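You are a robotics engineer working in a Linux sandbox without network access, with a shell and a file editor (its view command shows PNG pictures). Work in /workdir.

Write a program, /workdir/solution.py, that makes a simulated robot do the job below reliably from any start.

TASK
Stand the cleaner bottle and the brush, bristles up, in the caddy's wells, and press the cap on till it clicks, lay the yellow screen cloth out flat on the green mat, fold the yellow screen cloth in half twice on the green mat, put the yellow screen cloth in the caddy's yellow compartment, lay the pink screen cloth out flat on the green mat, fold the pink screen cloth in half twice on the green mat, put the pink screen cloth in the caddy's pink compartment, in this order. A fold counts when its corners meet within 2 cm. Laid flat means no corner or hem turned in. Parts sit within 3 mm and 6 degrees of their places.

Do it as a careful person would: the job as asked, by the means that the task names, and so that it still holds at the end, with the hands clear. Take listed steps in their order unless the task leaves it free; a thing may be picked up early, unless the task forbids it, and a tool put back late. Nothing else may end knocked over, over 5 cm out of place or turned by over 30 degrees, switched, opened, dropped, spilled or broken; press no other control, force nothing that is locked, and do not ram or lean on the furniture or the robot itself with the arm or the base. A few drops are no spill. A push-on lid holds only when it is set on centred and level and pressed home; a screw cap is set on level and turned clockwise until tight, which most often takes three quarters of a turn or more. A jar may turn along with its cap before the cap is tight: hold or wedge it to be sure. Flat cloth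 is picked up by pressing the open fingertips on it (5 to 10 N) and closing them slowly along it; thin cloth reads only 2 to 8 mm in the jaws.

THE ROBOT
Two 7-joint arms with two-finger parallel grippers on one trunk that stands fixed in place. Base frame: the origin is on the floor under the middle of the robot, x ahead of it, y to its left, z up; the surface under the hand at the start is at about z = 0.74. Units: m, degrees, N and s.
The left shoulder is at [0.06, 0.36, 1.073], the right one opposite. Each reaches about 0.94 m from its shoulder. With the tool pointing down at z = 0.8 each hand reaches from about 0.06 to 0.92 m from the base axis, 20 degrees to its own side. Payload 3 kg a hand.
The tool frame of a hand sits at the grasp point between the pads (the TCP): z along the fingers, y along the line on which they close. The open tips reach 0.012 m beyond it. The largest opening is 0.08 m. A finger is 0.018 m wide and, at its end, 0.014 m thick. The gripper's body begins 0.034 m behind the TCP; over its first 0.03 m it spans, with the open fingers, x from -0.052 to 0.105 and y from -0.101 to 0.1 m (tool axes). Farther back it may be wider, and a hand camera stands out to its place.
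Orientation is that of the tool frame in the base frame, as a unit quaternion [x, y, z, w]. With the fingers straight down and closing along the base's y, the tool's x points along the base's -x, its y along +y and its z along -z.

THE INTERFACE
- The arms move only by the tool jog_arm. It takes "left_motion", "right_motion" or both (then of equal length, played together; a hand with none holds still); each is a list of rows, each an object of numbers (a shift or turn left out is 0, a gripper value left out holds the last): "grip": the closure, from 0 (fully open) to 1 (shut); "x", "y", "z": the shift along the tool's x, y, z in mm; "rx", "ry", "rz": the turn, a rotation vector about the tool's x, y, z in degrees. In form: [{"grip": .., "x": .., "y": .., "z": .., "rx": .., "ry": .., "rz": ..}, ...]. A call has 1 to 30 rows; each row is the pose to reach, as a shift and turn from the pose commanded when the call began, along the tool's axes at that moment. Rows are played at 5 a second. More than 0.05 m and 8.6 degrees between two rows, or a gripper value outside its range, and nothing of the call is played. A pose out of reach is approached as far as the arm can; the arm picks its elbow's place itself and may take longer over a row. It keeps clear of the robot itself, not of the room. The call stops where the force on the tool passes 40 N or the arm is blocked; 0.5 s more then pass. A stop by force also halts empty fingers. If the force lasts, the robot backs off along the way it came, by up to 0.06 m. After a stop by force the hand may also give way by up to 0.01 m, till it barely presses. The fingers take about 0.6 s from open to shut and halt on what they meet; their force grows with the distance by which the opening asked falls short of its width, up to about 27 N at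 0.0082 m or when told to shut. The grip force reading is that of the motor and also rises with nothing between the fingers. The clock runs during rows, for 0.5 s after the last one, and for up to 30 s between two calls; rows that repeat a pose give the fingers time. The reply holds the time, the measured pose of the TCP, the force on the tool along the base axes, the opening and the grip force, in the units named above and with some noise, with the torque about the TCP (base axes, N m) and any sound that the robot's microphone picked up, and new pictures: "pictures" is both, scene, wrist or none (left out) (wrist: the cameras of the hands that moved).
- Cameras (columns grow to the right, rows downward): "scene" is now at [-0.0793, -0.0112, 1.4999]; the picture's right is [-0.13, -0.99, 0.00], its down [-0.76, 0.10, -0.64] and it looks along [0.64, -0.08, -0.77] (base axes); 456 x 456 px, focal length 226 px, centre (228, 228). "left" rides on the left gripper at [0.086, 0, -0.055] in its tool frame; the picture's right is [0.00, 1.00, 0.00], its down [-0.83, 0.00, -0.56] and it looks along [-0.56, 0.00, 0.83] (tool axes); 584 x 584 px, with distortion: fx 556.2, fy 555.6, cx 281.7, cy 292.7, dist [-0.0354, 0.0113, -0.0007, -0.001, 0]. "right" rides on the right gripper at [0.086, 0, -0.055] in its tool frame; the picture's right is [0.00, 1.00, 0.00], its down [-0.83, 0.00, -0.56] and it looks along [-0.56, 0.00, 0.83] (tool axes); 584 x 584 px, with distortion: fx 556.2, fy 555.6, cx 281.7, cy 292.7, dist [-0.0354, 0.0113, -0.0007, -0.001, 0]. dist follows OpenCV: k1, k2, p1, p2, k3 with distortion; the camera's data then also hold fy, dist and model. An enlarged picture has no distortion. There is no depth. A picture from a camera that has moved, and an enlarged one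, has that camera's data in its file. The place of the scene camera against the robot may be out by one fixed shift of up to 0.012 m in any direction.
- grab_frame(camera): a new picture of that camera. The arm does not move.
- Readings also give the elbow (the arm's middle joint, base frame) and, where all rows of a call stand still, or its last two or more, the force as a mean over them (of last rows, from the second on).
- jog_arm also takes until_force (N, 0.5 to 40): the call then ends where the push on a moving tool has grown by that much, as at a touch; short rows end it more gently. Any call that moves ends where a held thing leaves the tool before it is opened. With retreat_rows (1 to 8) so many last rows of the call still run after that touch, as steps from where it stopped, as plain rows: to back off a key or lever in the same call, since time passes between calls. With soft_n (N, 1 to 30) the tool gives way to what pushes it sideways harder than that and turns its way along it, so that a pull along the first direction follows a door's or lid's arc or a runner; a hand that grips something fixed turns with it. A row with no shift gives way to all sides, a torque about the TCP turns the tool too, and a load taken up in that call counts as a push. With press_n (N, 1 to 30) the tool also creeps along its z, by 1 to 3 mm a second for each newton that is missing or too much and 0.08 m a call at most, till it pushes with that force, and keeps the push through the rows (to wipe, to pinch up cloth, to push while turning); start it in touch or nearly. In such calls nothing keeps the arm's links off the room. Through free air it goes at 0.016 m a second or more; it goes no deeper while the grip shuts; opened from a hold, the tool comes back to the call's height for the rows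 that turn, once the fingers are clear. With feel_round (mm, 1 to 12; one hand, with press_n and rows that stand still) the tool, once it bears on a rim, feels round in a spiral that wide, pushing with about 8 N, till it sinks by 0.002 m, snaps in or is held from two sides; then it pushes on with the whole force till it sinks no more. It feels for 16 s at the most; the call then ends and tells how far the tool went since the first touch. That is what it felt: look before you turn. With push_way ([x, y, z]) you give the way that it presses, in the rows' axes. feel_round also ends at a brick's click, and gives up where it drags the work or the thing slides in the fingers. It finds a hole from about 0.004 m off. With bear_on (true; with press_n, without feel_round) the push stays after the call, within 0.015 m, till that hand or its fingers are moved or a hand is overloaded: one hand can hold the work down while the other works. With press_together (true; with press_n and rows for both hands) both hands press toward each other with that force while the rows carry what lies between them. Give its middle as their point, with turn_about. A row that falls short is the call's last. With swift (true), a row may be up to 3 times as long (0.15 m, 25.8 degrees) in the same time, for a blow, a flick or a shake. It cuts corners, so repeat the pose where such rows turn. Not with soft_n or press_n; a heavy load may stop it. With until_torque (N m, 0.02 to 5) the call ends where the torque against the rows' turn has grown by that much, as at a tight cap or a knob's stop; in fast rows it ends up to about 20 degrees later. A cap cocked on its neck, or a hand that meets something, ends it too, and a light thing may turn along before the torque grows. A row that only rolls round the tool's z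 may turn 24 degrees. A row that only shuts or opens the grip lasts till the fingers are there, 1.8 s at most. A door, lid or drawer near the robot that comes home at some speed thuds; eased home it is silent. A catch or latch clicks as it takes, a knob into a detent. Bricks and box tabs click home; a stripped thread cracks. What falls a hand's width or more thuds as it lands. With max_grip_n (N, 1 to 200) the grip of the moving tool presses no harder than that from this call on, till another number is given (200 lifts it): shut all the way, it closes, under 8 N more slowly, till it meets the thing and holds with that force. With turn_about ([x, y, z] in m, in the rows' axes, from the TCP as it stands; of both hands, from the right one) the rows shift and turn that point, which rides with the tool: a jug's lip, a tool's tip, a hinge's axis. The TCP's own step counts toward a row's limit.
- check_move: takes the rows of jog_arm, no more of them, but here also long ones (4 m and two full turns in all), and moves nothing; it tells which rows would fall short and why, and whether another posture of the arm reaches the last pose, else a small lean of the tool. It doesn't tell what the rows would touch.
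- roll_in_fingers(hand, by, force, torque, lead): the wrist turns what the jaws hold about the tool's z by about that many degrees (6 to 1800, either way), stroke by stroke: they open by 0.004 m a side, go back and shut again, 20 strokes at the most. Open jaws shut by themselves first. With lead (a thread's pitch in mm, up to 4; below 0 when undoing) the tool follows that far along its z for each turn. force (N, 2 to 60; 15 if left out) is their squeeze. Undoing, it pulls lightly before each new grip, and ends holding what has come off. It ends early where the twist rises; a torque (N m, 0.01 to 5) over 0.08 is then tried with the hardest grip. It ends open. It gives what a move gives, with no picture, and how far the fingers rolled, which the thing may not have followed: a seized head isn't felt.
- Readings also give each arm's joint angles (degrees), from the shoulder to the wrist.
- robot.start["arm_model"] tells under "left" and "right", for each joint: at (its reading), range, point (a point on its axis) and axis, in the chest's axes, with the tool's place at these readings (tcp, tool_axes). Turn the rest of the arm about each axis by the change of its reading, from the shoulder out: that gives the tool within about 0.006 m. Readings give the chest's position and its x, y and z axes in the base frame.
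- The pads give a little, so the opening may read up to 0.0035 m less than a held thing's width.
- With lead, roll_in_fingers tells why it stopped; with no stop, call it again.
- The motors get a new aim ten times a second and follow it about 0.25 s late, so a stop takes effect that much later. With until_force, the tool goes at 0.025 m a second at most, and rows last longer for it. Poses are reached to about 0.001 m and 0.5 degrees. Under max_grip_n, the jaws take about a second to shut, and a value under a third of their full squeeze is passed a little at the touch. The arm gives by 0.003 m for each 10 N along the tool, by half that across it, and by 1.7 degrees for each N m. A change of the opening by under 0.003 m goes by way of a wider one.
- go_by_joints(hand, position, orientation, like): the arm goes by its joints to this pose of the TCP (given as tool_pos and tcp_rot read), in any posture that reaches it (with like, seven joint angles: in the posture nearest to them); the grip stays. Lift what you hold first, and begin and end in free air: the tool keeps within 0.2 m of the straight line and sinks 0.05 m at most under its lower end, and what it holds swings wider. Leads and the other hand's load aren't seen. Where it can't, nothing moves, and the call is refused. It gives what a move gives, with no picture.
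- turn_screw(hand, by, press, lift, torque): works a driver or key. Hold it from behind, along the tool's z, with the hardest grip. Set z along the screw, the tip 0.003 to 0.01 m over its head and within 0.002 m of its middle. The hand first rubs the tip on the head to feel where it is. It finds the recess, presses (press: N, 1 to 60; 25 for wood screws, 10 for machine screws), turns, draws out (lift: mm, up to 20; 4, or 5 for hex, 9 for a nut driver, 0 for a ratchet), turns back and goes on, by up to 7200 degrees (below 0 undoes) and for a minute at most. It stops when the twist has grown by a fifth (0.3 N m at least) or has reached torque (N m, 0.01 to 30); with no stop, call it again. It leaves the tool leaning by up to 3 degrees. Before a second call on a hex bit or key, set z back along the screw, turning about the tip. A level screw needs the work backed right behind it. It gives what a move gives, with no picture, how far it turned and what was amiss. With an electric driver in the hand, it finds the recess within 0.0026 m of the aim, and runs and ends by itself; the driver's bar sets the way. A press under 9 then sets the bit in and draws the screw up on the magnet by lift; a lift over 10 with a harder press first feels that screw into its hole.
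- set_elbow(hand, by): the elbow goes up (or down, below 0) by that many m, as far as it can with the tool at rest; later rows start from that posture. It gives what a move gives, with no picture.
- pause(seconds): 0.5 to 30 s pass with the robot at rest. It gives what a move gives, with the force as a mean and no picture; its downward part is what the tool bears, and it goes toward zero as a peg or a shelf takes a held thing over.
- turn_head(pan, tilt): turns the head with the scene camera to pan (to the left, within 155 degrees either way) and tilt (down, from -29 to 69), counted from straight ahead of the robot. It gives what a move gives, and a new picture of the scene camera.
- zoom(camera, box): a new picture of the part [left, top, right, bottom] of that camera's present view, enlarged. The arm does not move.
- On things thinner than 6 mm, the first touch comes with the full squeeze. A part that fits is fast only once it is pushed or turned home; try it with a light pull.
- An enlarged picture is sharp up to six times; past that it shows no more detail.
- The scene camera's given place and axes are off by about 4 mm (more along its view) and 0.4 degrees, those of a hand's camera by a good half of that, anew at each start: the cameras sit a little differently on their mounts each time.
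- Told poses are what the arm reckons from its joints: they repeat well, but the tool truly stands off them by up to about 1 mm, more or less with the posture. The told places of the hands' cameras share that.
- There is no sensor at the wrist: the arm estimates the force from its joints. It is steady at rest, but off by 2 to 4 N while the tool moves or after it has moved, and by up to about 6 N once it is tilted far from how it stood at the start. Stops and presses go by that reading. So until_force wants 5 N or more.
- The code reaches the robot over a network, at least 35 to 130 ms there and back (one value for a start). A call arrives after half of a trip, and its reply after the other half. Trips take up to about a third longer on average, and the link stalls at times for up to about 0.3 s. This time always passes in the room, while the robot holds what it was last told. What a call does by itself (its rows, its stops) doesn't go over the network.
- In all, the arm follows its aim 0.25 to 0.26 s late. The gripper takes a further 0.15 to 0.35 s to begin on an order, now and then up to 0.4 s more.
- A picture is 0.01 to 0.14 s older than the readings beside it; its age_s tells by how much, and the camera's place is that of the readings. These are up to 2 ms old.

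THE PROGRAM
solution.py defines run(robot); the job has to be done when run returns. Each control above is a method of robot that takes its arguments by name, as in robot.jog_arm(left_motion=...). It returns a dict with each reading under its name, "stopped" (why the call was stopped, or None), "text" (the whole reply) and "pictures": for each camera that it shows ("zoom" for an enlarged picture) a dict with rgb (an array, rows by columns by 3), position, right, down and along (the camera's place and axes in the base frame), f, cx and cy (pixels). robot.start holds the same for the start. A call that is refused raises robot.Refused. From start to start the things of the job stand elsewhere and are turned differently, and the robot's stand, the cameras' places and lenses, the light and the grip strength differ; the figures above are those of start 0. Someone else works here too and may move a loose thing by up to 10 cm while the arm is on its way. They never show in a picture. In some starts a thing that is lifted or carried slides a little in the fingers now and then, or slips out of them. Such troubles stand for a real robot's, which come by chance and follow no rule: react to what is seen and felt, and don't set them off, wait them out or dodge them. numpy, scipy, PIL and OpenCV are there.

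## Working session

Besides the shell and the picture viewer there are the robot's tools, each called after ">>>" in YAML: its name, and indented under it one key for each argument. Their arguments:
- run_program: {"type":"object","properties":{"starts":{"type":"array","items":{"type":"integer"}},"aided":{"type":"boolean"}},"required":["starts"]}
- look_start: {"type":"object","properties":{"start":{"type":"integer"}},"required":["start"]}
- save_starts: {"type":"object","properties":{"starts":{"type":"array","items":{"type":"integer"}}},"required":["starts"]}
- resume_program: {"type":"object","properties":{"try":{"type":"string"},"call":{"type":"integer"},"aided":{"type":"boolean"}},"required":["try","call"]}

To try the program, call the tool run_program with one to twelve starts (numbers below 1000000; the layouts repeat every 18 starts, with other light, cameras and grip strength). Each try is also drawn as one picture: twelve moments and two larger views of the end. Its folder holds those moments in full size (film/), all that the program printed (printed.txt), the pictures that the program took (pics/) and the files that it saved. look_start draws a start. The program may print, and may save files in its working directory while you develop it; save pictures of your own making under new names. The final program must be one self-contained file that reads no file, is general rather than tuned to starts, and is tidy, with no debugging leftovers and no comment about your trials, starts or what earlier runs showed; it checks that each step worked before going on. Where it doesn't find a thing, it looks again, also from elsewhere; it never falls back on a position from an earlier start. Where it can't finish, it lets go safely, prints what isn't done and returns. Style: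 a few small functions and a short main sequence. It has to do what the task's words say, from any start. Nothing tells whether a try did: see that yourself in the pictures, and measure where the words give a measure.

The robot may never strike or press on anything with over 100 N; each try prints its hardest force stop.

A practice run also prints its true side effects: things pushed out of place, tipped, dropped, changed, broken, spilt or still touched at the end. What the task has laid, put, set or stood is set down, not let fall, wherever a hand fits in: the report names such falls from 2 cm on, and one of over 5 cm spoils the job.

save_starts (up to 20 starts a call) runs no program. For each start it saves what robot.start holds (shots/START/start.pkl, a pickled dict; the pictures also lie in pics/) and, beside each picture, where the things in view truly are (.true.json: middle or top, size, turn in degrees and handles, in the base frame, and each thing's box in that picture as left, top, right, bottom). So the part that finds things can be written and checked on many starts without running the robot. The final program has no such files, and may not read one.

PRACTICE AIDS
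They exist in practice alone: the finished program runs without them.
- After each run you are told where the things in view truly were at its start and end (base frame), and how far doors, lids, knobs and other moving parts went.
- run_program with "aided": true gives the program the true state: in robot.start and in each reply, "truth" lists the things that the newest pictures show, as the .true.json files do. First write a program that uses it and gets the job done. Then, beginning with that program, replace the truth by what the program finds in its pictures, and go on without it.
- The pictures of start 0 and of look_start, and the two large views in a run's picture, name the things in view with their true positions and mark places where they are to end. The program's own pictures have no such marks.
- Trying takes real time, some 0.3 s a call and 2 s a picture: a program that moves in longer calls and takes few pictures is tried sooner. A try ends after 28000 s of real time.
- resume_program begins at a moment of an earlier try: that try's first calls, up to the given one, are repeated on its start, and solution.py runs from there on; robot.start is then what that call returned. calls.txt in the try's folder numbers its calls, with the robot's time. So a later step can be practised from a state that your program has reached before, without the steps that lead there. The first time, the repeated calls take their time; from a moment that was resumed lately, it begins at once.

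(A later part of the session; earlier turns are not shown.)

```bash
cd /workdir/dev; cat core.py cam.py
```

```text
from collections import namedtuple
from itertools import combinations, permutations, product

import numpy as np
import cv2
from scipy.ndimage import gaussian_filter1d, map_coordinates, maximum_filter1d
from scipy.optimize import minimize
from scipy.spatial.transform import Rotation as Rot

TABLE = 0.74
TOUCH = TABLE + 0.0125      # TCP height at which the fingertips meet the mat
SIDE = {'left': 1, 'right': -1}
KEEP = float('nan')
GIVE = 0.00035      # of a pressing arm, in m per N


class Failed(Exception):
    """A step that could not be done."""


def other_hand(hand):
    return 'left' if hand == 'right' else 'right'


def unit(v):
    return v / (np.linalg.norm(v, axis=-1, keepdims=True) + 1e-12)


def cross(a, b):
    return a[..., 0] * b[..., 1] - a[..., 1] * b[..., 0]


def perp(v):
    return np.array([-v[1], v[0]])


def heading(v):
    return np.degrees(np.arctan2(v[1], v[0]))


def towards(angle):
    return np.array([np.cos(np.radians(angle)), np.sin(np.radians(angle))])


def wrap(angle, middle=0.0, period=360.0):
    return (angle - middle + period / 2) % period - period / 2 + middle


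def dist(a, b):
    return float(np.linalg.norm(np.asarray(a)[:2] - np.asarray(b)[:2]))


def attitude(yaw, pitch=0.0, roll=0.0):
    """Fingers down, the hand camera looking towards yaw; pitch leans the hand over to the camera's side."""
    return Rot.from_euler('ZYX', [yaw, -pitch, roll], degrees=True) * Rot.from_quat([0, 1, 0, 0])


class Arms:
    """Moves the hands through poses (x, y, z, yaw, pitch, roll) in the base frame."""

    def __init__(self, robot):
        self.robot, self.state, self.sounds = robot, robot.start, ''
        self.aims = {hand: self.measured(hand) for hand in SIDE}

    def measured(self, hand):
        turn = Rot.from_quat(self.state[hand + '_tcp_rot']) * Rot.from_quat([0, 1, 0, 0]).inv()
        yaw, pitch, roll = turn.as_euler('ZYX', degrees=True)
        return np.array([*self.state[hand + '_tool_pos'], wrap(yaw, -80 * SIDE[hand]), -pitch, roll])

    def pose(self, hand):
        return self.aims[hand].copy()

    def width(self, hand):
        return self.state[hand + '_width']

    def play(self, paths, openings=None, **options):
        """One call through a pose a row. Rows count from the commanded pose, so that is kept track of."""
        for hand, path in paths.items():
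            origin, back = self.aims[hand][:3], attitude(*self.aims[hand][3:]).inv()
            steps = [(*back.apply(q[:3] - origin) * 1000, *(back * attitude(*q[3:])).as_rotvec(degrees=True)) for q in path]
            rows = options[hand + '_motion'] = [dict(zip(('x', 'y', 'z', 'rx', 'ry', 'rz'), map(float, s))) for s in steps]
            for row, opening in zip(rows, (openings or {}).get(hand, ())):
                row.update({} if opening is None else {'grip': float(np.clip(1 - opening / 0.08, 0, 1))})
        self.state = self.robot.jog_arm(**{name: value for name, value in options.items() if value is not None})
        self.sounds += str(self.state.get('heard') or '')
        for hand in SIDE:
            aim, now = np.array(paths[hand][-1] if hand in paths else self.aims[hand]), self.measured(hand)
            if 'press_n' in options or options.get('pictures') or hand not in paths:
                aim[:3] = now[:3] - (0, 0, GIVE * options.get('press_n', 0) * (hand in paths))
            astray = np.linalg.norm(aim[:3] - now[:3]) > 0.009 or abs(aim[3:] - now[3:]).max() > 2
            self.aims[hand] = now if astray or self.state['stopped'] and hand in paths else aim
        return self.state

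    def move(self, goals, speed=0.23, smooth=1, opening=None, pictures=None, **options):
        """goals: hand -> waypoints, KEEP or a missing value holding the last. smooth averages rows against swinging."""
        ways, most = {}, max(map(len, goals.values()))
        for hand, points in goals.items():
            way = [self.pose(hand)]
            for point in [*points, *[()] * (most - len(points))]:
                q = np.r_[point, [KEEP] * (6 - len(point))]
                way.append(np.where(np.isnan(q), way[-1], q))
            ways[hand] = np.array(way)
        steps = [np.diff(way, axis=0) for way in ways.values()]
        seconds = np.max([np.maximum(np.linalg.norm(d[:, :3], axis=1) / speed, np.linalg.norm(d[:, 3:], axis=1) / 38)
                          for d in steps], axis=0)
        knots = np.r_[0, np.cumsum(seconds + 1e-6)]
        times = np.linspace(0, knots[-1], int(np.ceil(knots[-1] / 0.2)) + 1)[1:]
        paths, still = {}, 2 if pictures else 0
        for hand, way in ways.items():
            path = np.array([np.interp(times, knots, column) for column in way.T]).T
            path = np.vstack([way[:1]] * (smooth - 1) + [path] + [way[-1:]] * (smooth - 1 + still))
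            paths[hand] = np.array([path[i:i + smooth].mean(axis=0) for i in range(len(path) - smooth + 1)])
        count = len(times) + smooth - 1 + still
        for first in range(0, count, 30):
            reply = self.play({hand: path[first:first + 30] for hand, path in paths.items()}, dict.fromkeys(paths, [opening] * 30),
                              pictures=pictures if first + 30 >= count else None, **options)
            if reply['stopped']:
                break
        return reply

    def is_at(self, hand, pose):
        off = np.nan_to_num(self.pose(hand)[:len(pose)] - pose)
        return np.linalg.norm(off[:3]) < 0.006 and all(abs(off[3:]) < 4)

    def go(self, poses, **options):
        """Takes the hands to their poses, one after the other if they get in each other's way. True if they are there."""
        self.move({hand: [pose] for hand, pose in poses.items()}, **options)
        for hand in [*poses, *poses]:
            if not self.is_at(hand, poses[hand]):
                self.move({hand: [poses[hand]]}, **options)
        return all(self.is_at(hand, pose) for hand, pose in poses.items())


# ---------------------------------------------------------------- pictures

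def axes(pic):
    return np.array([pic['right'], pic['down'], pic['along']])


def lens(pic):
    matrix = np.array([[pic['f'], 0, pic['cx'] - 0.5], [0, pic.get('fy') or pic['f'], pic['cy'] - 0.5], [0, 0, 1]])
    return matrix, np.array(pic['dist'] if pic.get('dist') is not None else [0] * 5, float)


def project(pic, points):
    """Pixels of points of the base frame; those far outside the view are put just outside it."""
    local = (np.reshape(points, (-1, 3)) - pic['position']) @ axes(pic).T
    local = np.clip(local / np.maximum(local[:, 2:], 1e-3), -1.5, 1.5)
    return cv2.projectPoints(local, np.zeros(3), np.zeros(3), *lens(pic))[0][:, 0]


def on_plane(pic, pixels, z):
    flat = cv2.undistortPoints(np.reshape(pixels, (-1, 1, 2)).astype(float), *lens(pic))[:, 0]
    rays = np.c_[flat, np.ones(len(flat))] @ axes(pic)
    return (pic['position'] + rays * (z - pic['position'][2]) / rays[:, 2:])[:, :2]


class Plan:
    """A picture redrawn as seen from straight above, true to scale at height z; rows run along x, columns along y."""

    def __init__(self, pic, centre, half, z=TABLE, step=0.001):
        self.origin, self.step = np.asarray(centre[:2]) - half, step
        size = int(2 * half / step)
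        coarse = np.arange(0, size + 8, 8) * step
        grid = np.stack(np.meshgrid(coarse + self.origin[0], coarse + self.origin[1], z, indexing='ij'), axis=-1)
        pixels = project(pic, grid).reshape(len(coarse), len(coarse), 2).astype(np.float32)
        pixels = cv2.warpAffine(pixels, np.eye(2, 3) * 8, (size, size))
        self.rgb = cv2.remap(pic['rgb'], pixels, None, cv2.INTER_LINEAR)

    def points(self, pixels):
        return np.reshape(pixels, (-1, 2))[:, ::-1] * self.step + self.origin

    def pixels(self, points):
        return np.round((np.reshape(points, (-1, 2)) - self.origin) / self.step)[:, ::-1].astype(np.int32)

    def outlines(self, mask):
        """The outlines of a mask, the largest first."""
        found = cv2.findContours(mask, cv2.RETR_EXTERNAL, cv2.CHAIN_APPROX_NONE)[0]
        return [self.points(c) for c in sorted(found, key=cv2.contourArea, reverse=True)]


def colour(rgb, name):
    r, g, b = cv2.split(cv2.GaussianBlur(rgb.astype(np.float32), (0, 0), 0.9) + 1)
    rg, rb, bg = (r - g) / (r + g), (r - b) / (r + b), (b - g) / (b + g)
    mask = {'yellow': (rg > -0.06) & (rg < 0.2) & (rb > 0.16) & (bg < -0.11) & (r > 25),
            'pink': (rg > 0.09) & (bg > -0.04) & (r > 25),
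            'wood': (rg > 0.08) & (rg < 0.22) & (bg < -0.08) & (bg > -0.3) & (r > 25) & (r < 165),
            'green': (rg < -0.1) & (bg < -0.02),
            'blue': (rb < -0.15) & (bg > 0.07)}[name]
    return mask.astype(np.uint8)


def disc(size):
    return cv2.getStructuringElement(cv2.MORPH_ELLIPSE, (size, size))


def mat_marks(plan):
    """The mat's ruling with the shading taken out, and where the bare mat is."""
    grey = np.log(plan.rgb.astype(np.float32) @ [0.5, 0.3, 0.2] + 8)
    marks = cv2.GaussianBlur(grey, (0, 0), 1.3) - cv2.GaussianBlur(grey, (0, 0), 5)
    bare = cv2.erode(colour(cv2.medianBlur(plan.rgb, 7), 'green'), np.ones((41, 41), np.uint8))
    return np.clip(100 + marks * 1000, 0, 255).astype(np.uint8), bare


def mount_effect(pic, points):
    """How points seen on the table shift with a shift and a turn of the camera along its own axes."""
    rays = np.c_[points, np.full(len(points), TABLE)] - pic['position']
    moves = np.concatenate([np.tile(axes(pic), (len(rays), 1, 1)), np.cross(axes(pic), rays[:, None])], axis=1)
    return (moves - rays[:, None] * moves[..., 2:] / rays[:, None, 2:])[..., :2].transpose(0, 2, 1)


def mount_errors(views, centre):
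    """The errors of the hand cameras' mounts that make all views (hand, picture) of the mat agree."""
    plans = [Plan(pic, centre, 0.25) for _, pic in views]
    marks = [mat_marks(plan) for plan in plans]
    effects, misses = [np.zeros((0, 12))], [np.zeros(0)]
    for i, j in combinations(range(len(views)), 2):
        first = cv2.goodFeaturesToTrack(marks[i][0], 40, 0.1, 30, mask=marks[i][1] & marks[j][1], blockSize=9)
        if first is None:
            continue
        second = cv2.calcOpticalFlowPyrLK(marks[i][0], marks[j][0], first, None, winSize=(25, 25), maxLevel=1)[0]
        a, b = plans[i].points(first), plans[j].points(second)
        effect = np.zeros((len(a), 2, 2, 6))
        effect[:, :, int(views[i][0] == 'right')] += mount_effect(views[i][1], a)
        effect[:, :, int(views[j][0] == 'right')] -= mount_effect(views[j][1], b)
        effects.append(effect.reshape(-1, 12))
        misses.append((b - a).ravel())
    spread = np.tile(np.repeat([0.002, 0.004], 3), 2)
    effect, miss = np.vstack(effects) * spread, np.concatenate(misses)
    errors = np.zeros(12)
    for scale in (0.004, 0.002, 0.001, 0.0007):
        weight = 1 / (1 + ((effect @ errors - miss) / scale) ** 2) / 0.002 ** 2
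        errors = np.linalg.solve(effect.T * weight @ effect + np.eye(12), effect.T * weight @ miss)
    return dict(zip(SIDE, (errors * spread).reshape(2, 6)))


def corrected(pic, error):
    turned = Rot.from_rotvec(error[3:] @ axes(pic)).apply(axes(pic))
    return {**pic, 'position': pic['position'] + error[:3] @ axes(pic), **dict(zip(('right', 'down', 'along'), turned))}
```

```bash
cd /workdir/dev; cat cloth.py skills.py
```

```text
# ---------------------------------------------------------------- reading a cloth's outline

SIZE = 0.295        # side of a cloth
SPAN = 0.056        # opening with which one layer is pinched up
P = dict(roll=4, force=10, over=0.01, h=0.028, tilt=21, fwd=0.05, ajar=0.013, grip=20, pics=None, kitpics=None, rounds=36, slack=0.0004, ftol=0.0105, attempts=3, iron1=1, cap=1000,
         course=((0.125, 0.94, -35), (0.115, 0.897, -35), (0.06, 0.885, -30), (0, 0.84, -20), (-0.045, 0.8, -8), (-0.056, 0.768, 0)))
STEP = 0.002        # spacing of an outline's points

Tip = namedtuple('Tip', 'index at edges runs corner')
Spot = namedtuple('Spot', 'at across shift')
Hold = namedtuple('Hold', 'worth spots body corner_hand length')


def area(ring):
    return cross(ring, np.roll(ring, -1, axis=0)).sum() / 2


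def centre_of(ring):
    weights = cross(ring, np.roll(ring, -1, axis=0))
    return weights @ (ring + np.roll(ring, -1, axis=0)) / (3 * weights.sum())


def evened(outline):
    """The outline smoothed, counter-clockwise and in even steps."""
    ring = gaussian_filter1d(outline if area(outline) > 0 else outline[::-1], 1.5, axis=0, mode='wrap')
    ring = np.vstack([ring, ring[:1]])
    length = np.r_[0, np.cumsum(np.linalg.norm(np.diff(ring, axis=0), axis=1))]
    return np.array([np.interp(np.arange(0, length[-1], STEP), length, column) for column in ring.T]).T


def largest(plan, mask):
    """The outline of a mask's largest patch, if that is large enough for a cloth."""
    return next((evened(outline) for outline in plan.outlines(mask)[:1] if abs(area(outline)) > 0.003), None)


def depth_in(ring, point):
    """How far a point lies inside an outline; below zero outside."""
    return cv2.pointPolygonTest(ring.astype(np.float32), (float(point[0]), float(point[1])), True)


def stretch_of(ring, first, last):
    way = 1 if last >= first else -1
    return ring[np.arange(first, last + way, way) % len(ring)]


def bow(part):
    """How far the points of a piece of outline lie to the left of its chord."""
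    return cross(unit(part[-1] - part[0]), part - part[0])


def straight_run(ring, index, way):
    """How far the outline goes on from a tip without a marked bend."""
    for count in range(16, 220, 2):
        part = stretch_of(ring, index + 8 * way, index + count * way)
        turn = unit(part[-1] - part[-7]) @ unit(part[-1] - part[0])
        if abs(bow(part)).max() > 0.003 + 0.05 * count * STEP or (turn < 0.7 and abs(bow(part)).max() > 0.007):
            break
    return (count - 6) * STEP


def tips(ring):
    """The outline's convex points; corner tells from 0 to 1 how much one looks like a corner of the cloth."""
    def bend(count):
        before, after = ring - np.roll(ring, count, axis=0), np.roll(ring, -count, axis=0) - ring
        return np.degrees(np.arctan2(cross(before, after), (before * after).sum(axis=1)))
    turn = (bend(6) + bend(11) + bend(16)) / 3
    found = []
    for i in np.flatnonzero((turn > 28) & (turn == maximum_filter1d(turn, 25, mode='wrap'))):
        sides = [stretch_of(ring, i + 9 * way, i + 30 * way) for way in (-1, 1)]
        edges = [unit(side[-1] - side[0]) for side in sides]
        angle = np.degrees(np.arccos(np.clip(edges[0] @ edges[1], -1, 1)))
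        meet = sides[0][0] + edges[0] * cross(sides[1][0] - sides[0][0], edges[1]) / (cross(*edges) + 1e-9)
        crooked = sum(abs(bow(side)).max() for side in sides)
        corner = np.exp(-((angle - 90) / 24) ** 2 - (dist(meet, ring[i]) / 0.028) ** 2) / (1 + (crooked / 0.005) ** 2)
        found.append(Tip(i, meet if corner > 0.3 else ring[i], edges, [straight_run(ring, i, way) for way in (-1, 1)], corner))
    return found


def hem_spot(at, inward):
    """A pinch across a hem. The inner finger stands still and the outer one draws the hem towards it."""
    return Spot(at + inward * (SPAN / 2 + P['over']), heading(inward), inward * SPAN / 2)


def widened(spot, span):
    return Spot(spot.at + spot.shift * (span / SPAN - 1), spot.across, spot.shift * span / SPAN)


def corner_spot(tip, side):
    edge = tip.edges[side]
    return hem_spot(tip.at + 0.014 * edge, perp(edge) * (1 if side else -1))


def edge_spot(ring, index):
    part = stretch_of(ring, index - 8, index + 8)
    return hem_spot(part[8], perp(unit(part[-1] - part[0])))


def tip_spots(tip):
    """Ways to take hold at a tip. Flat cloth only rises between fingers that close along its threads."""
    if tip.corner > 0.3:
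        return [corner_spot(tip, side) for side in (0, 1)]
    inward = unit(tip.edges[0] + tip.edges[1])
    return [Spot(tip.at + 0.028 * inward, heading(inward) + 90, np.zeros(2))]


def by_hand(*spots):
    return dict(zip(SIDE, sorted(spots, key=lambda spot: -spot.at[1])))


def on_cloth(ring, spot):
    return depth_in(ring, spot.at + spot.shift * 1.2) > 0


def corner_holds(ring, found):
    """Two-hand holds at both corners of a hem."""
    for a, b in permutations([tip for tip in found if tip.corner > 0.12], 2):
        hem = stretch_of(ring, a.index, a.index + (b.index - a.index) % len(ring))
        length, waves = len(hem) * STEP, bow(hem)
        if 0.24 < length < SIZE + 0.035 and dist(a.at, b.at) > 0.2 and -0.022 < waves.min() and waves.max() < 0.045:
            first, second = corner_spot(a, 1), corner_spot(b, 0)
            worth = 3 * np.sqrt(a.corner * b.corner) * np.exp(-((length - SIZE) / 0.05) ** 2) / (1 + np.ptp(waves) / 0.04)
            yield Hold(worth, by_hand(first, second), unit(first.shift + second.shift), None, SIZE - 0.028)


def hem_holds(ring, found):
    """Two-hand holds on a hem: at one of its corners, and as far along it as it lies open."""
    for tip, side in product(found, (0, 1)):
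        first, way = corner_spot(tip, side), 2 * side - 1
        if tip.runs[side] < SIZE + 0.02 and on_cloth(ring, first):
            for reach in np.arange(min(tip.runs[side] - 0.025, 0.25), 0.115, -0.02):
                second = edge_spot(ring, tip.index + way * int(reach / STEP))
                spots = by_hand(first, second)
                hand = 'left' if spots['left'] is first else 'right'
                if on_cloth(ring, second):
                    yield Hold((0.1 + 0.9 * tip.corner) * (reach / 0.24) ** 1.5, spots, unit(first.shift), hand, reach)


def cross_holds(ring, found):
    """Two-hand holds at far ends. Opposite corners would only double the cloth into a triangle."""
    for a, b in permutations(found, 2):
        length = dist(a.at, b.at)
        seconds = tip_spots(b) if length < 0.36 else [edge_spot(ring, b.index + count) for count in (-40, 40)]
        for first, second in product(tip_spots(a), seconds):
            if dist(first.at, second.at) > 0.2:
                yield Hold(min(length, 0.36) * (0.3 + 0.5 * a.corner) * (0.8 + 0.2 * b.corner), by_hand(first, second), None, None, 0.34)


def quad(ring):
    """Corners, counter-clockwise, of the four straight sides that fit an outline."""
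    box = cv2.boxPoints(cv2.minAreaRect(ring.astype(np.float32))).astype(float)
    box = box if area(box) > 0 else box[::-1]
    lines = []
    for a, b in zip(box, np.roll(box, -1, axis=0)):
        along = unit(b - a)
        part, depth = (ring - a) @ along / dist(a, b), cross(along, ring - a)
        near = ring[(part > 0.1) & (part < 0.9) & (depth < 0.4 * abs(cross(along, box - a)).max())]
        near = near if len(near) > 5 else np.array([a, b])
        lines.append(cv2.fitLine(near.astype(np.float32) * 1000, cv2.DIST_L1, 0, 0.01, 0.001).ravel())
    return np.array([(p[2:] + p[:2] * cross(q[2:] - p[2:], q[:2]) / cross(p[:2], q[:2])) / 1000
                     for p, q in zip(np.roll(lines, 1, axis=0), lines)])


def side_lengths(corners):
    return np.linalg.norm(np.roll(corners, -1, axis=0) - corners, axis=1)


def misfit(ring, corners):
    """How far an outline strays from a four-sided figure, a missing corner included."""
    stray = max(abs(depth_in(corners, point)) for point in ring[::2])
    return max(stray, *(np.linalg.norm(ring - corner, axis=1).min() for corner in corners))


def has_shape(ring, short, long, under):
    """Whether an outline is a rectangle of that size. A layer that sticks out adds to a side, a pleat takes from it."""
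    if ring is None:
        return False
    corners = quad(ring)
    sides = side_lengths(corners).reshape(2, 2)
    excess = sides[:, np.argsort(sides.sum(axis=0))] - (short, long)
    return misfit(ring, corners) < max(0.01, under) and -under < excess.min() and excess.max() < 0.0145


# ---------------------------------------------------------------- the work place

SHOULDER = {hand: np.array([0.06, 0.36 * side, 1.073]) for hand, side in SIDE.items()}
ELBOW_UP = [10, 10, 0, 125, 0, 55, -80]     # joint angles


def view_pose(centre, height, yaw, pitch=-30):
    """The hand pose whose camera looks at a point of the table from that height."""
    turn = attitude(yaw, pitch)
    along = turn.apply([-0.56, 0, 0.83])
    camera = np.array([*centre[:2], TABLE]) + along * height / along[2]
    return (*(camera - turn.apply([0.086, 0, -0.055])), yaw, pitch, 0)


def strain(hand, place):
    """By how much a pose, or a place on the table, lies beyond the reach of a hand."""
    pose = np.r_[place, (0, 0, TOUCH, 0, 0, 0)[len(place):]]
    axis = attitude(*pose[3:]).apply(UP) if pose[4:].any() else -UP
    wrist = pose[:3] - 0.207 * axis - SHOULDER[hand]
    stretch = np.hypot(np.linalg.norm(np.cross(wrist, axis)) - 0.088, wrist @ axis) - 0.711
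    return max(stretch, 0.24 - dist(pose, SHOULDER[hand]), 0.27 - pose[0])


def in_reach(hand, place):
    return strain(hand, place) < 0


def pair(middle, angle, gap, z, pitch=0):
    """Poses of two hands side by side, cameras outward, the pair facing angle."""
    return {hand: (*(middle + side * towards(angle + 90) * gap / 2), z, angle - 90 * side, pitch, 0)
            for hand, side in SIDE.items()}


def leaning(poses, ahead, roll):
    """The same poses with the fingers pointing that many degrees ahead."""
    return {hand: (*pose[:5], roll * np.sign(towards(pose[3] + 90) @ ahead)) for hand, pose in poses.items()}


def in_turn(*pairs):
    return {hand: [poses[hand] for poses in pairs] for hand in SIDE}


def pair_angle(left, right):
    return wrap(heading(np.subtract(left[:2], right[:2])) - 90)


def lean(gap):
    """Hands that work close together lean apart."""
    return float(np.clip((0.16 - gap) * 250, 0, 15))


class Bench(Arms):
    """The arms together with what has been found out about the work place."""

    def __init__(self, robot):
        super().__init__(robot)
        self.errors = {}        # of the hand cameras' mounts
        self.mat = None         # near edge, far edge, left edge
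        self.caddy = None       # x, y, and the heading from the yellow to the pink compartment
        self.places = {}        # where each part and cloth was last seen or put
        self.other = None       # outline of the cloth that waits its turn

    def picture(self, hand):
        return corrected(self.state['pictures'][hand], self.errors.get(hand, np.zeros(6)))

    def calibrate(self, centre):
        views = []
        for turn, height, pitch in ((50, 0.3, 0), (0, 0.47, -8), (-50, 0.3, 0)):
            self.move({hand: [view_pose(centre, height, turn - 90 * side, pitch)] for hand, side in SIDE.items()},
                      smooth=2, opening=0.08, pictures='wrist')
            views += [(hand, self.state['pictures'][hand]) for hand in SIDE]
        self.errors = mount_errors(views, centre)

    def find_bearings(self):
        """Finds the mat and the caddy with the head's camera, then more closely with those of the hands."""
        pic = self.state['pictures']['scene']
        for pan in (0, -25, 25, None):
            self.mat = mat_bounds(pic, (0.65, 0), 0.75)
            self.caddy, match = caddy_pose(pic, (0.65, -0.15), 0.5)
            if self.mat is not None and match > 0.25:
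                break
            if pan is None:
                raise Failed('the mat and the caddy are not to be seen')
            self.move({hand: [(0.45, 0.6 * side, 1.1)] for hand, side in SIDE.items()})
            pic = self.robot.turn_head(pan=pan, tilt=48)['pictures']['scene']
        near, right, left = self.room()
        for name in COMPARTMENTS:
            ring = self.outline_in(pic, name, (near + 0.2, left))
            self.places[name] = np.array([near + 0.2, left]) if ring is None else ring.mean(axis=0)
        self.calibrate(np.array([near + 0.15, right + 0.14]))
        end = ((self.mat[0] + self.mat[1]) / 2, self.mat[2] - 0.2)
        self.move({'left': [view_pose(end, 0.6, -90)], 'right': [self.rest_pose('right')]}, pictures='wrist')
        closer = mat_bounds(self.picture('left'), end, 0.33)
        if closer is not None:
            self.mat = np.where(abs(closer - self.mat) < 0.04, closer, self.mat)

    def look_at_caddy(self, *first_view):
        """Finds the caddy anew with the right hand's camera from (height, yaw, pitch), and gives the picture."""
        self.untwist()
        self.park('left')
        for view in (first_view, (0.58, 90, -10), (0.58, 45, -10)):
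            self.move({'right': [view_pose(self.caddy, *view)]}, opening=0.08, pictures='wrist')
            pic = self.picture('right')
            caddy, match = caddy_pose(pic, self.caddy, 0.3)
            if match > 0.4:
                self.caddy = caddy
                return balanced(pic, caddy)
        raise Failed('the caddy is not to be seen')

    def well(self, part):
        return in_caddy(self.caddy, part.well)

    def caddy_corners(self, margin=0.0):
        return in_caddy(self.caddy, rectangle((0, 0), 0.195 + margin, 0.128 + margin))

    def room(self):
        """The free part of the mat: its near, right and left bounds."""
        return max(self.mat[0] + 0.02, 0.38), self.caddy_corners()[:, 1].max() + 0.04, self.mat[2] - 0.16

    def placed(self, figure):
        """The shift that brings a figure into the free part of the mat, as near to both arms as may be."""
        near, right, left = self.room()
        low, high = np.min(figure, axis=0), np.max(figure, axis=0)
        return np.array([near - low[0], max(right - low[1], min(-(low[1] + high[1]) / 2, left - high[1]))])

    def rest_pose(self, hand):
        y = self.room()[1] - 0.2 if hand == 'right' else max(self.room()[1] + 0.35, 0.3)
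        return (0.53, y, 1.03, -90 * SIDE[hand], 0, 0)

    def park(self, hand):
        if not self.is_at(hand, self.rest_pose(hand)):
            self.move({hand: [self.rest_pose(hand)]})

    def untwist(self):
        """Sets right an empty arm whose elbow has wandered aside, before it meets a joint's limit or the other arm."""
        for hand in SIDE:
            joints, pose = self.state[hand + '_joint angles'], self.rest_pose(hand)
            if abs(joints[2]) > 25 or joints[3] < 20:
                self.move({hand: [(KEEP, KEEP, max(self.pose(hand)[2], 1.0))]})
                try:
                    self.state = self.robot.go_by_joints(hand=hand, position=[float(v) for v in pose[:3]], like=ELBOW_UP,
< truncated lines 326-398 >
...d)[:2] + shift for hand, shift in shifts.items()}
    for _ in range(3):
        firsts = {hand: bench.width(hand) for hand in shifts}
        counts = {hand: int(abs(last - opening) / step + 0.5) for hand, opening in firsts.items()}
        rows = np.arange(-5, max(counts.values()) + 2)
        paths, openings = {}, {}
        for hand, end in ends.items():
            pose, parts = bench.pose(hand), np.clip(rows / max(counts[hand], 1), 0, 1)
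            paths[hand] = np.array([[*(pose[:2] + part * (end - pose[:2])), *pose[2:]] for part in parts])
            if dist(end, pose) < 0.001 * counts[hand]:
                paths[hand][-2::-2, 3] += 0.6      # a row without any motion would wait for the fingers
            openings[hand] = [None] * 5 + list(np.linspace(firsts[hand], last, counts[hand] + 1)[1:])
        reply = bench.play(paths, openings, press_n=force, max_grip_n=200)
        if not reply['stopped'] or all(abs(bench.width(hand) - last) < 0.005 for hand in shifts):
            break


def squeeze(bench, hands, rise, ease=0.003):
    """Eases the fingertips off the mat, shuts them and lifts. Cloth that is squeezed and pressed at once rears up."""
    eased = {hand: np.r_[bench.pose(hand)[:2], bench.measured(hand)[2] + ease, bench.pose(hand)[3:]] for hand in hands}
    paths = {hand: [pose + (0, 0, rise * part, 0, 0, 0) for part in (0, 0, 0, 0.3, 1)] for hand, pose in eased.items()}
    for openings in ([None, 0], [0], [0]):
        if not bench.play(paths, dict.fromkeys(hands, openings), max_grip_n=P['grip'])['stopped']:
            break


def holding(bench, hands):
    return [hand for hand in hands if bench.width(hand) > 0.0009]


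def hover(bench, spots, span):
    """Brings the open hands over their spots. True if they get there."""
    angle, pitch = 0, 0
    if len(spots) == 2:
        angle, pitch = pair_angle(spots['left'].at, spots['right'].at), lean(dist(spots['left'].at, spots['right'].at))
    for hand in set(SIDE) - set(spots):
        bench.park(hand)
    yaws = {hand: wrap(spot.across + 90, angle - (90 if len(spots) == 2 else 80) * SIDE[hand], 180) for hand, spot in spots.items()}
    return bench.go({hand: (*spot.at, TOUCH + 0.07, yaws[hand], pitch, 0) for hand, spot in spots.items()}, opening=span, max_grip_n=200)


def pinch(bench, spots, span=SPAN, force=7, rise=0.025, step=0.008, ajar=0.013):
    """Presses the open fingertips on the cloth, closes them slowly and lifts a little. True if every hand has cloth."""
    bench.move({hand: [(*spot.at, TOUCH + 0.008)] for hand, spot in spots.items()}, speed=0.16)
    slide(bench, {hand: spot.shift * (1 - ajar / span) for hand, spot in spots.items()}, ajar, step, force)
    squeeze(bench, spots, rise)
    return len(holding(bench, spots)) == len(spots)


def smooth_out(bench, shifts, span, force):
    """Opens the fingers while they press on the cloth, which spreads what they had pinched up, and lifts them."""
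    slide(bench, shifts, span, span / 5, force)
    bench.move({hand: [(KEEP, KEEP, TOUCH + 0.08)] for hand in shifts})


def put_back(bench, spots, span=SPAN):
    if all(dist(bench.pose(hand), spot.at + spot.shift) < 0.02 and bench.pose(hand)[2] < TOUCH + 0.05
           for hand, spot in spots.items()):
        bench.move({hand: [(KEEP, KEEP, TOUCH + 0.005)] for hand in spots}, speed=0.08)
        smooth_out(bench, {hand: -spot.shift for hand, spot in spots.items()}, span, 7)


def let_down(bench):
    """Sets down the cloth that still hangs from a hand, and gives its new middle."""
    near, right, left = bench.room()
    for hand in holding(bench, [hand for hand in SIDE if bench.width(hand) < 0.03]):
        other = other_hand(hand)
        x, y = near + 0.12, right + (0.34 if hand == 'left' else 0.06)
        bench.move({hand: [(KEEP, KEEP, 1.1), (x, y - 0.25 * SIDE[hand], 1.1), (x, y, TOUCH + 0.012)],
                    other: [(KEEP, KEEP, 1.1), bench.rest_pose(other), ()]}, smooth=3)
        bench.move({hand: [()]}, opening=0.06)
        bench.move({hand: [(KEEP, KEEP, TOUCH + 0.08)]})
    return np.array([near + 0.12, right + 0.2])


def drag_out(bench, ring, first, last, skip=0):
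    """Lifts the cloth by one tip and draws it along the mat from first to last. Gives its new middle."""
    middle = ring.mean(axis=0)
    ranked = sorted(tips(ring), key=lambda tip: -tip.corner - 4 * dist(tip.at, middle))
    spots = [spot for tip in ranked for spot in tip_spots(tip)] + [edge_spot(ring, i) for i in range(0, len(ring), 20)]
    choices = [(hand, spot) for hand in SIDE for spot in spots if bench.can_pinch(hand, spot)]
    if not choices:
        raise Failed('no part of the cloth can be reached')
    hand, spot = choices[skip % len(choices)]
    show(bench, {hand: spot}, 'drag')
    if not (hover(bench, {hand: spot}, SPAN) and pinch(bench, {hand: spot})):
        note(bench, 'MISS', bench.width(hand))
        put_back(bench, {hand: spot})
        return None
    if hand == 'right':
        return let_down(bench)
    over = middle if in_reach(hand, middle) else spot.at
    bench.move({hand: [(*over, 1.0), (*over, 1.16), (*first, 1.16, -90)]}, smooth=4)
    bench.move({hand: [(*(first + 0.36 * (last - first)), 1.04), (*(first + 0.87 * (last - first)), 0.81),
                       (*last, TOUCH + 0.01)]}, speed=0.19, smooth=3)
    bench.move({hand: [()]}, opening=0.06)
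    bench.move({hand: [(KEEP, KEEP, TOUCH + 0.08)]})
    return (first + last) / 2


def lay_course(bench, hold, gap, top):
    """Where a held cloth is laid: the pair's angle, the way of the drag, its length and end, and the cloth's middle."""
    held = pair_angle(hold.spots['left'].at, hold.spots['right'].at)
    way = -1 if hold.body is None or hold.body @ towards(held) > 0 else 1
    side = SIDE.get(hold.corner_hand, 1)
    courses = []
    for angle in (35 * side, 0) if hold.corner_hand and hold.length < 0.17 else (0,):
        ahead, across = way * towards(angle), side * towards(angle + 90)
        if hold.body is None:
            figure = [across * (gap / 2 + 0.03), -across * (gap / 2 + 0.03), ahead * 0.08, -ahead * 0.22]
        else:
            corner = across * (gap / 2 + 0.014) + ahead * 0.085
            figure = [corner - a * across - b * ahead for a in (0, min(gap + 0.07, SIZE)) for b in (0, SIZE)]
        end = bench.placed(figure)
        runs = [run for run in np.arange(0.1, top - TABLE, 0.01)
                if all(in_reach(hand, pose) for hand, pose in pair(end - ahead * run, angle, gap, top).items())]
        runs *= all(in_reach(hand, pose) for hand, pose in pair(end + ahead * 0.04, angle, gap, TOUCH).items())
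        courses.append((angle, ahead, max(runs, default=0.1), end, end + (np.min(figure, axis=0) + np.max(figure, axis=0)) / 2))
    return max(courses, key=lambda course: min(course[2], 0.27))


def spread(bench, hold, span):
    """Lifts the cloth in two hands, pulls it taut and lays it down with its body trailing. Gives its new middle."""
    spots = {hand: widened(spot, span) for hand, spot in hold.spots.items()}
    draw(bench)
    if not (hover(bench, spots, span) and pinch(bench, spots, span)):
        note(bench, 'MISS', bench.width('left'), bench.width('right'))
        put_back(bench, spots, span)
        return None
    left, right = bench.pose('left')[:2], bench.pose('right')[:2]
    gap = dist(left, right)
    pitch, top = lean(gap), 1.04 if hold.length > 0.22 and hold.body is not None else 1.1
    angle, ahead, run, end, middle = lay_course(bench, hold, max(gap, hold.length), top)
    start, over = end - ahead * run, (left + right) / 2 + (0 if hold.body is None else 0.08 * hold.body)
    bench.move(in_turn(pair(over, pair_angle(left, right), gap, 0.97, pitch), pair(start, angle, gap, top, pitch)), smooth=4)
    if len(holding(bench, SIDE)) == 2:
        bench.move(in_turn(pair(start, angle, max(gap, hold.length) + 0.05, top, pitch)), speed=0.025, until_force=5)
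    note(bench, 'gap', round(gap, 3), round(dist(bench.pose('left'), bench.pose('right')), 3), 'run', round(run, 2), bench.width('left'), bench.width('right'))
    gap = dist(bench.pose('left'), bench.pose('right'))
    low = TOUCH + P['h']
    course = [(run, top), (0.66 * run, TABLE + 0.72 * (top - TABLE)), (0.08, 0.81), (0.03, low), (0, low)]
    if len(holding(bench, SIDE)) == 2:
        bench.move(in_turn(*[leaning(pair(end - ahead * back, angle, gap, z, pitch), ahead, P['tilt'] * (z < 0.85)) for back, z in course]), speed=0.16, smooth=4, pictures=P['pics'])
    if len(holding(bench, SIDE)) < 2:
        note(bench, 'LOST', bench.width('left'), bench.width('right'))
        return let_down(bench)
    bench.move(in_turn(leaning(pair(end, angle, gap, TOUCH + 0.005, pitch), ahead, P['tilt']),
                       pair(end + ahead * 0.003, angle, gap, TOUCH + 0.002, pitch)), speed=0.04, pictures=P['pics'])
    note(bench, 'down', bench.pose('left')[:2].round(3).tolist(), bench.pose('right')[:2].round(3).tolist(), ahead.round(2).tolist())
    smooth_out(bench, dict.fromkeys(SIDE, ahead * P['fwd']), 0.08, 5)
    return middle


def nip(bench, at, yaw, span, shift, roll=0):
    """A pinch of the right hand, which leans away from the caddy's wells. True if it has cloth."""
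    above = (*at, TOUCH + 0.14, yaw, -12, roll)
    bench.park('left')
    if not bench.go({'right': above}, opening=span, max_grip_n=200):
        return False
    bench.move({'right': [(*at, TOUCH + 0.014)]})
    slide(bench, {'right': shift}, 0.012, 0.004, 5)
    squeeze(bench, ['right'], 0.004, 0.002)
    return bool(holding(bench, ['right']))


def fetch_back(bench, name):
    """Takes a cloth out of the caddy and lays it on the mat."""
    for attempt in range(4):
        ring = bench.cloth_in_caddy(name)
        if ring is None:
            return
        show(bench, {}, 'fetch')
        places = [in_caddy(bench.caddy, np.add(middle, offset)) for middle in COMPARTMENTS.values()
                  for offset in product((-0.035, 0, 0.035), (0, 0.03, 0.06))]
        at = sorted(places, key=lambda place: -depth_in(ring, place))[attempt]
        if nip(bench, at, bench.caddy[2] + 90, 0.06, np.zeros(2)):
            bench.places[name] = let_down(bench)
            return
        bench.move({'right': [(KEEP, KEEP, TOUCH + 0.14)]})


def on_the_mat(bench, name):
    """The cloth's outline on the mat; it is fetched if it lies in the caddy."""
    ring = bench.find_cloth(name)
    if ring is None:
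        fetch_back(bench, name)
        ring = bench.find_cloth(name)
    if ring is None:
        raise Failed(f'the {name} cloth is not to be found')
    return ring


def turn_on_mat(bench, ring, angle):
    """Turns the cloth about its middle under the open fingertips and shifts it within reach. Gives its new middle."""
    middle = centre_of(ring)
    turned = (ring - middle) @ np.array([towards(angle), towards(angle + 90)])
    goal = bench.placed(turned)
    pivot = np.maximum(goal, (goal[0], bench.room()[1] + np.linalg.norm(turned, axis=1).max() - 0.04))
    bench.park('right')
    if bench.go({'left': (*middle, TOUCH + 0.07, -85 - angle / 2, 0, 0)}, opening=0.08):
        bench.move({'left': [(KEEP, KEEP, TOUCH + 0.008)]}, speed=0.16)
        bench.play({'left': [bench.pose('left')] * 5}, press_n=5)
        bench.move({'left': [pivot, (*pivot, KEEP, -85 + angle / 2), goal]}, speed=0.08, press_n=5)
        bench.move({'left': [(KEEP, KEEP, TOUCH + 0.08)]})
    return goal


def ranked_holds(ring, crosswise, tried):
    """All ways to take the cloth in two hands, the best first. tried: the way into the cloth from a hem that was of no use."""
    found = tips(ring)
    holds = [*corner_holds(ring, found), *hem_holds(ring, found), *(cross_holds(ring, found) if crosswise else ())]
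    holds = [hold._replace(worth=hold.worth * 0.4) if hold.body is not None and hold.body @ tried > 0.7 else hold for hold in holds]
    return sorted((hold for hold in holds if hold.worth > 0.11), key=lambda hold: -hold.worth)


def worth_turning(ring, best, handy):
    """Whether a hem that the hands can't get at promises much more than the best one that they can."""
    return (best.body is not None and best.worth > max(0.6, 1.3 * handy[0].worth if handy else 0)
            and depth_in(ring, centre_of(ring)) > 0.055 and in_reach('left', centre_of(ring)))


def lay_flat(bench, name):
    """Opens the cloth out step by step until it lies flat where it can be folded. Gives its corners."""
    misses, stalls, widest, crosswise, turned, laid = 0, 0, 0, True, False, np.zeros(2)
    for step in range(P['rounds']):
        ring = on_the_mat(bench, name)
        corners = quad(ring)
        if has_shape(ring, SIZE, SIZE, 0.011 + P['slack'] * step) and bench.on_mat(corners, 0.004) and first_creases(bench, corners):
            return corners
        if area(ring) > widest + 0.002:
            stalls, widest = 0, area(ring)
        elif not misses and not turned:
            stalls += 1
        holds = ranked_holds(ring, crosswise, laid * (stalls > 0)) if misses < 4 and stalls < 4 else []
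        handy = [hold for hold in holds if bench.can_hold(hold.spots)]
        turned = bool(holds) and not turned and worth_turning(ring, holds[0], handy)
        if turned:
            show(bench, holds[0].spots, f'turn{-heading(holds[0].body):.0f}')
            bench.places[name], laid = turn_on_mat(bench, ring, -heading(holds[0].body)), np.zeros(2)
            continue
        if handy:
            hold = handy[min(misses // 2, len(handy) - 1)]
            show(bench, hold.spots, f'{"x" if hold.body is None else "h" if hold.corner_hand else "c"}{hold.worth:.1f}')
            middle = spread(bench, hold, SPAN + 0.014 * (misses % 2))
            laid = np.zeros(2) if hold.body is None or middle is None else np.array([np.sign(hold.body[0]), 0])
        else:
            near, right, left = bench.room()
            first = np.array([near + 0.1, max(right + 0.02, -0.16)])
            middle = drag_out(bench, ring, first, np.array([near + 0.1, min(first[1] + 0.42, left + 0.08)]), misses)
            widest = 0
        misses = misses + 1 if middle is None else 0
        if middle is not None:
            bench.places[name], crosswise = middle, not handy or hold.body is not None
    raise Failed(f'the {name} cloth does not come to lie flat')


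def move_aside(bench, name):
    """Gathers the cloth that has to wait at the mat's far left if it is in the other's way."""
    near, right, left = bench.room()
    x, y = min(bench.mat[1] - 0.1, 0.8), bench.mat[2] - 0.085
    for attempt in range(3):
        ring = on_the_mat(bench, name)
        if attempt == 2 or not np.any((ring[:, 0] < near + 0.33) & (ring[:, 1] < min(right + 0.38, left - 0.04))):
            break
        if drag_out(bench, ring, np.array([x - 0.08, y]), np.array([x + 0.02, y]), attempt) is not None:
            bench.places[name] = np.array([x - 0.04, y])
    show(bench, {}, 'aside')
    return ring
```

```bash
cd /workdir/dev; cat fold.py main.py
```

```text
# ---------------------------------------------------------------- folding and putting away

# Courses of the hands: the distance to go until the place where they let go of a crease, and the TCP's height
DESCENT = ((0.2, 0.92), (0.16, 0.87), (0.03, 0.775), (0, TOUCH + 0.007))
IRONING = ((-0.008, TOUCH + 0.025), (-0.024, TOUCH + 0.006), (-0.026, TOUCH + 0.002), (-0.026, TOUCH + 0.008))


def middle_line(corners, side):
    """Pinches at the middles of a side and of the one opposite."""
    a, b = ((corners[k] + corners[(k + 1) % 4]) / 2 for k in (side, side + 2))
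    return by_hand(*[Spot(end + way * 0.016, heading(way) + 90, np.zeros(2))
                     for end, way in ((a, unit(b - a)), (b, unit(a - b)))])


def first_creases(bench, corners):
    """The middle lines of a flat cloth that the hands can take, the handier one first."""
    lines = [middle_line(corners, side) for side in (0, 1)]
    return sorted(filter(bench.can_hold, lines), key=lambda spots: abs(pair_angle(spots['left'].at, spots['right'].at)))


def fold_course(bench, gap, angles):
    """The pair's angle, the way of the drag and its end that leave a folded cloth within easy reach."""
    courses = []
    for angle, way in angles:
        ahead = way * towards(angle)
        depths = (0.03, -0.19 if ahead[1] > 0.1 else -0.13)
        end = bench.placed([ahead * 0.08] + [perp(ahead) * side * (gap / 2 + 0.016) + ahead * depth
                                             for side in (1, -1) for depth in depths])
        pairs = [pair(end - ahead * back, angle, gap, TOUCH) for back in (0, DESCENT[0][0])]
        if angle:
            pairs.append(pair(end - ahead * 0.045, -angle, SIZE / 2 - 0.032, TOUCH))
        courses.append((max(strain(hand, pose) for poses in pairs for hand, pose in poses.items()), angle, ahead, end))
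    return min(courses, key=lambda course: course[0])[1:]


def fold(bench, name, angles, ironers=SIDE):
    """Lifts the cloth by the middle line in the hands, so that it hangs double, and lays it down. Gives the new crease's side."""
    left, right = bench.pose('left')[:2], bench.pose('right')[:2]
    gap = dist(left, right)
    angle, ahead, end = fold_course(bench, gap, angles)
    note(bench, 'held', bench.width('left'), bench.width('right'), angle, ahead.round(1).tolist())

    def at(back, z):
        return pair(end - ahead * back, angle, gap, z, lean(gap))
    lifted = pair((left + right) / 2, pair_angle(left, right), gap, DESCENT[0][1], lean(gap))
    bench.move(in_turn(lifted, at(*DESCENT[0])), speed=0.12, smooth=4, pictures=P['pics'])
    if len(holding(bench, SIDE)) < 2:
        note(bench, 'LOST', bench.width('left'), bench.width('right'))
        bench.places[name] = let_down(bench)
        return None
    bench.move(in_turn(*[at(*point) for point in DESCENT[1:]]), speed=0.1, smooth=4, pictures=P['pics'])
    bench.move({hand: [()] for hand in SIDE}, opening=0.07, pictures=P['pics'])
    bench.move(in_turn(at(0, TOUCH + 0.035)))
    bench.move({hand: [()] for hand in ironers}, opening=0.001)
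    bench.move({hand: [at(*point)[hand] for point in P.get('ironing', IRONING)] for hand in ironers}, speed=0.04)
    bench.move({hand: [(KEEP, KEEP, TOUCH + 0.08)] for hand in SIDE})
    bench.places[name] = end - ahead * 0.045
    return ahead


def pinch_crease(bench, spots, least):
    """Pinches up a ridge along a middle line. True if the fingers stand apart by the least for all its layers."""
    pinch(bench, spots, 0.06, P['force'], 0.005, 0.005)
    if all(least < bench.width(hand) < 0.009 for hand in spots):
        return True
    note(bench, 'MISS', *[bench.width(hand) for hand in spots])
    put_back(bench, spots, 0.06)
    return False


def ridge_ahead(bench, hand, name):
    """The height of the arch that a hem makes in front of a hand's open fingers, and how far it is off their middle."""
    pose, pic = bench.pose(hand), bench.picture(hand)
    offsets, heights = np.arange(-0.028, 0.0285, 0.001), np.arange(-0.012, 0.03, 0.0005)
    hem = pose[:2] - 0.016 * towards(pose[3]) + offsets[:, None] * towards(pose[3] + 90)
    pixels = project(pic, [(*point, TABLE + z) for z in heights for point in hem]).reshape(len(heights), -1, 2)
    cloth = colour(cv2.remap(pic['rgb'], pixels.astype(np.float32), None, cv2.INTER_LINEAR), name)
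    arch = gaussian_filter1d(heights[np.argmax(cloth, axis=0)], 1.5)
    return arch.max() - (arch[:28].min() + arch[28:].min()) / 2, offsets[np.argmax(arch)]


def take_doubled(bench, name, spots, first):
    """Takes both layers of a doubled cloth by its middle line. True if both hands have them.

    Only at the crease do the layers rise together, so the hand there pinches first. Lifting its pinch
    draws the ridge through to the open hem, where the other hand closes on it without pressing.
    """
    second = other_hand(first)
    if not (hover(bench, spots, 0.06) and pinch_crease(bench, {first: spots[first]}, 0.0033)):
        return False
    for lift in np.arange(0.038, 0.06, 0.005):
        bench.move({first: [(KEEP, KEEP, TOUCH + lift)], second: [(KEEP, KEEP, TOUCH + 0.04)]}, speed=0.06)
        bench.move({first: [(KEEP, KEEP, TOUCH + 0.006)]}, speed=0.06)
        bench.move({second: [(KEEP, KEEP, TOUCH + 0.006)]}, pictures='wrist')
        height, offset = ridge_ahead(bench, second, name)
        snap(bench, second, f'h{height * 1000:.1f} o{offset * 1000:.0f}')
        if height > 0.0075:
            break
    bench.move({second: [()]}, opening=0.02)
    if height > 0.006 and abs(offset) < 0.007:
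        bench.move({second: [()]}, opening=0, max_grip_n=P['grip'])
        snap(bench, second, f'w{bench.width(second) * 1000:.1f}')
        if 0.0038 < bench.width(second) < 0.009:
            return True
    note(bench, 'MISS', bench.width(first), bench.width(second))
    put_back(bench, spots, 0.07)
    return False


def fold_in_half(bench, name, corners):
    """Folds a flat cloth and lays it aslant, so that both hands get at its new middle line. Gives its corners and crease."""
    spots = first_creases(bench, corners)[0]
    show(bench, spots, 'fold1')
    if not (hover(bench, spots, 0.06) and pinch_crease(bench, spots, 0.0009)):
        return None
    crease = fold(bench, name, list(product((-45, 45), (1, -1))))
    ring = bench.find_cloth(name, 0.45)
    if crease is not None and has_shape(ring, SIZE / 2, SIZE, 0.005):
        return quad(ring), crease
    return None


def fold_again(bench, name, corners, first_crease):
    """Folds a doubled cloth. Gives the corners and the crease of the packet."""
    for _ in range(5):
        spots = middle_line(corners, int(np.argmax(side_lengths(corners)[:2])))
        if not bench.can_hold(spots):
            break
        show(bench, spots, 'fold2')
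        first = max(SIDE, key=lambda hand: spots[hand].at @ first_crease)
        crease = fold(bench, name, [(0, -1)], P.get('ironers') or [other_hand(first)]) if take_doubled(bench, name, spots, first) else None
        ring = bench.find_cloth(name, 0.45)
        if crease is not None and has_shape(ring, SIZE / 2, SIZE / 2, 0.0015):
            return quad(ring), crease
        if not has_shape(ring, SIZE / 2, SIZE, 0.013):
            break
        corners = quad(ring)
    return None


def take_packet(bench, corners, crease, depth):
    """Takes the folded cloth by the middle of its last crease and lifts it till it hangs. True if it is held."""
    k = max(range(4), key=lambda k: (corners[k] + corners[(k + 1) % 4]) @ crease)
    middle, ahead = (corners[k] + corners[(k + 1) % 4]) / 2, -perp(unit(corners[(k + 1) % 4] - corners[k]))
    yaw = wrap(heading(ahead) + 90, 80, 180)
    show(bench, {}, 'stow')
    nip(bench, middle + ahead * (0.022 - depth), yaw, 0.044, -ahead * 0.016, P['roll'] * np.sign(towards(yaw - 90) @ ahead))
    note(bench, 'held', bench.width('right'))
    if bench.width('right') < 0.0039:
        smooth_out(bench, {'right': ahead * 0.016}, 0.044, 5)
        return False
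    bench.move({'right': [(*(middle - ahead * 0.07), 0.85, KEEP, KEEP, 0), (*(middle - ahead * 0.12), 0.93)]}, speed=0.1, smooth=3, pictures=P['pics'])
    return bool(holding(bench, ['right']))


def lay_in(bench, name):
    """Lays the hanging cloth into its compartment, from the far wall to the near one."""
    centre, along = in_caddy(bench.caddy, np.add(COMPARTMENTS[name], (0, 0.005))), towards(bench.caddy[2])
    course = [(*(centre + along * x), z, bench.caddy[2] + 90, -12, roll) for x, z, roll in P['course']]
    bench.move({'right': course[:1]}, speed=0.12, smooth=4, pictures=P['pics'])
    note(bench, 'over', bench.width('right'), round(dist(bench.pose('right'), course[0]), 3))
    bench.move({'right': course[1:]}, speed=0.08, smooth=3, pictures=P['pics'])
    bench.move({'right': [()]}, opening=0.03, pictures=P['pics'])
    bench.move({'right': [(KEEP, KEEP, 0.92)]})


def stow(bench, name, corners, crease):
    """Puts the folded cloth into its compartment. True if it is seen there, still folded."""
    bench.look_at_caddy(0.47, 90, -26)
    for depth in (0.025, 0.021, 0.028):
        if take_packet(bench, corners, crease, depth):
            break
        ring = bench.find_cloth(name, 0.45)
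        if not has_shape(ring, SIZE / 2, SIZE / 2, 0.012):
            return False
        corners = quad(ring)
    else:
        return False
    lay_in(bench, name)
    ring = bench.cloth_in_caddy(name)
    show(bench, {}, 'stowed')
    walls = in_caddy(bench.caddy, rectangle(COMPARTMENTS[name], 0.104, 0.102))
    if ring is not None and 0.19 < area(ring) / SIZE ** 2 < 0.36 and all(depth_in(walls, point) > 0 for point in ring):
        return True
    fetch_back(bench, name)
    return False


def put_away(bench, name):
    """Lays a cloth flat, folds it twice and stows it. After a step that went wrong it begins anew."""
    for _ in range(P['attempts']):
        half = fold_in_half(bench, name, lay_flat(bench, name))
        packet = half and fold_again(bench, name, *half)
        if packet and stow(bench, name, *packet):
            return
    raise Failed(f'the {name} cloth does not stay neatly folded')


# ---------------------------------------------------------------- the job

def put_away_cloths(bench, name, waiting=None):
    bench.other = waiting and move_aside(bench, waiting)
    put_away(bench, name)


def run(robot):
    robot = Logged(robot)
    vary(robot)
    bench = Bench(robot)
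    steps = [('finding the mat and the caddy', Bench.find_bearings),
             ('standing the bottle in its well', stand_in_well, BOTTLE),
             ('standing the brush in its well', stand_in_well, BRUSH),
             ('pressing the cap on', press_cap_on),
             ('folding the yellow cloth and putting it away', put_away_cloths, 'yellow', 'pink'),
             ('folding the pink cloth and putting it away', put_away_cloths, 'pink')]
    try:
        while steps:
            _, step, *arguments = steps[0]
            step(bench, *arguments)
            note(bench, 'DONE', steps[0][0][:24], round(bench.state['time']))
            dump(bench)
            steps.pop(0)
    except (Failed, robot.Refused) as trouble:
        print(f'Stopped: {trouble}. Not done:', '; '.join(step[0] for step in steps))
    show(bench, {}, 'end')
    bench.move({hand: [(KEEP, KEEP, max(bench.pose(hand)[2], 1.0))] for hand in SIDE}, opening=0.08)
```

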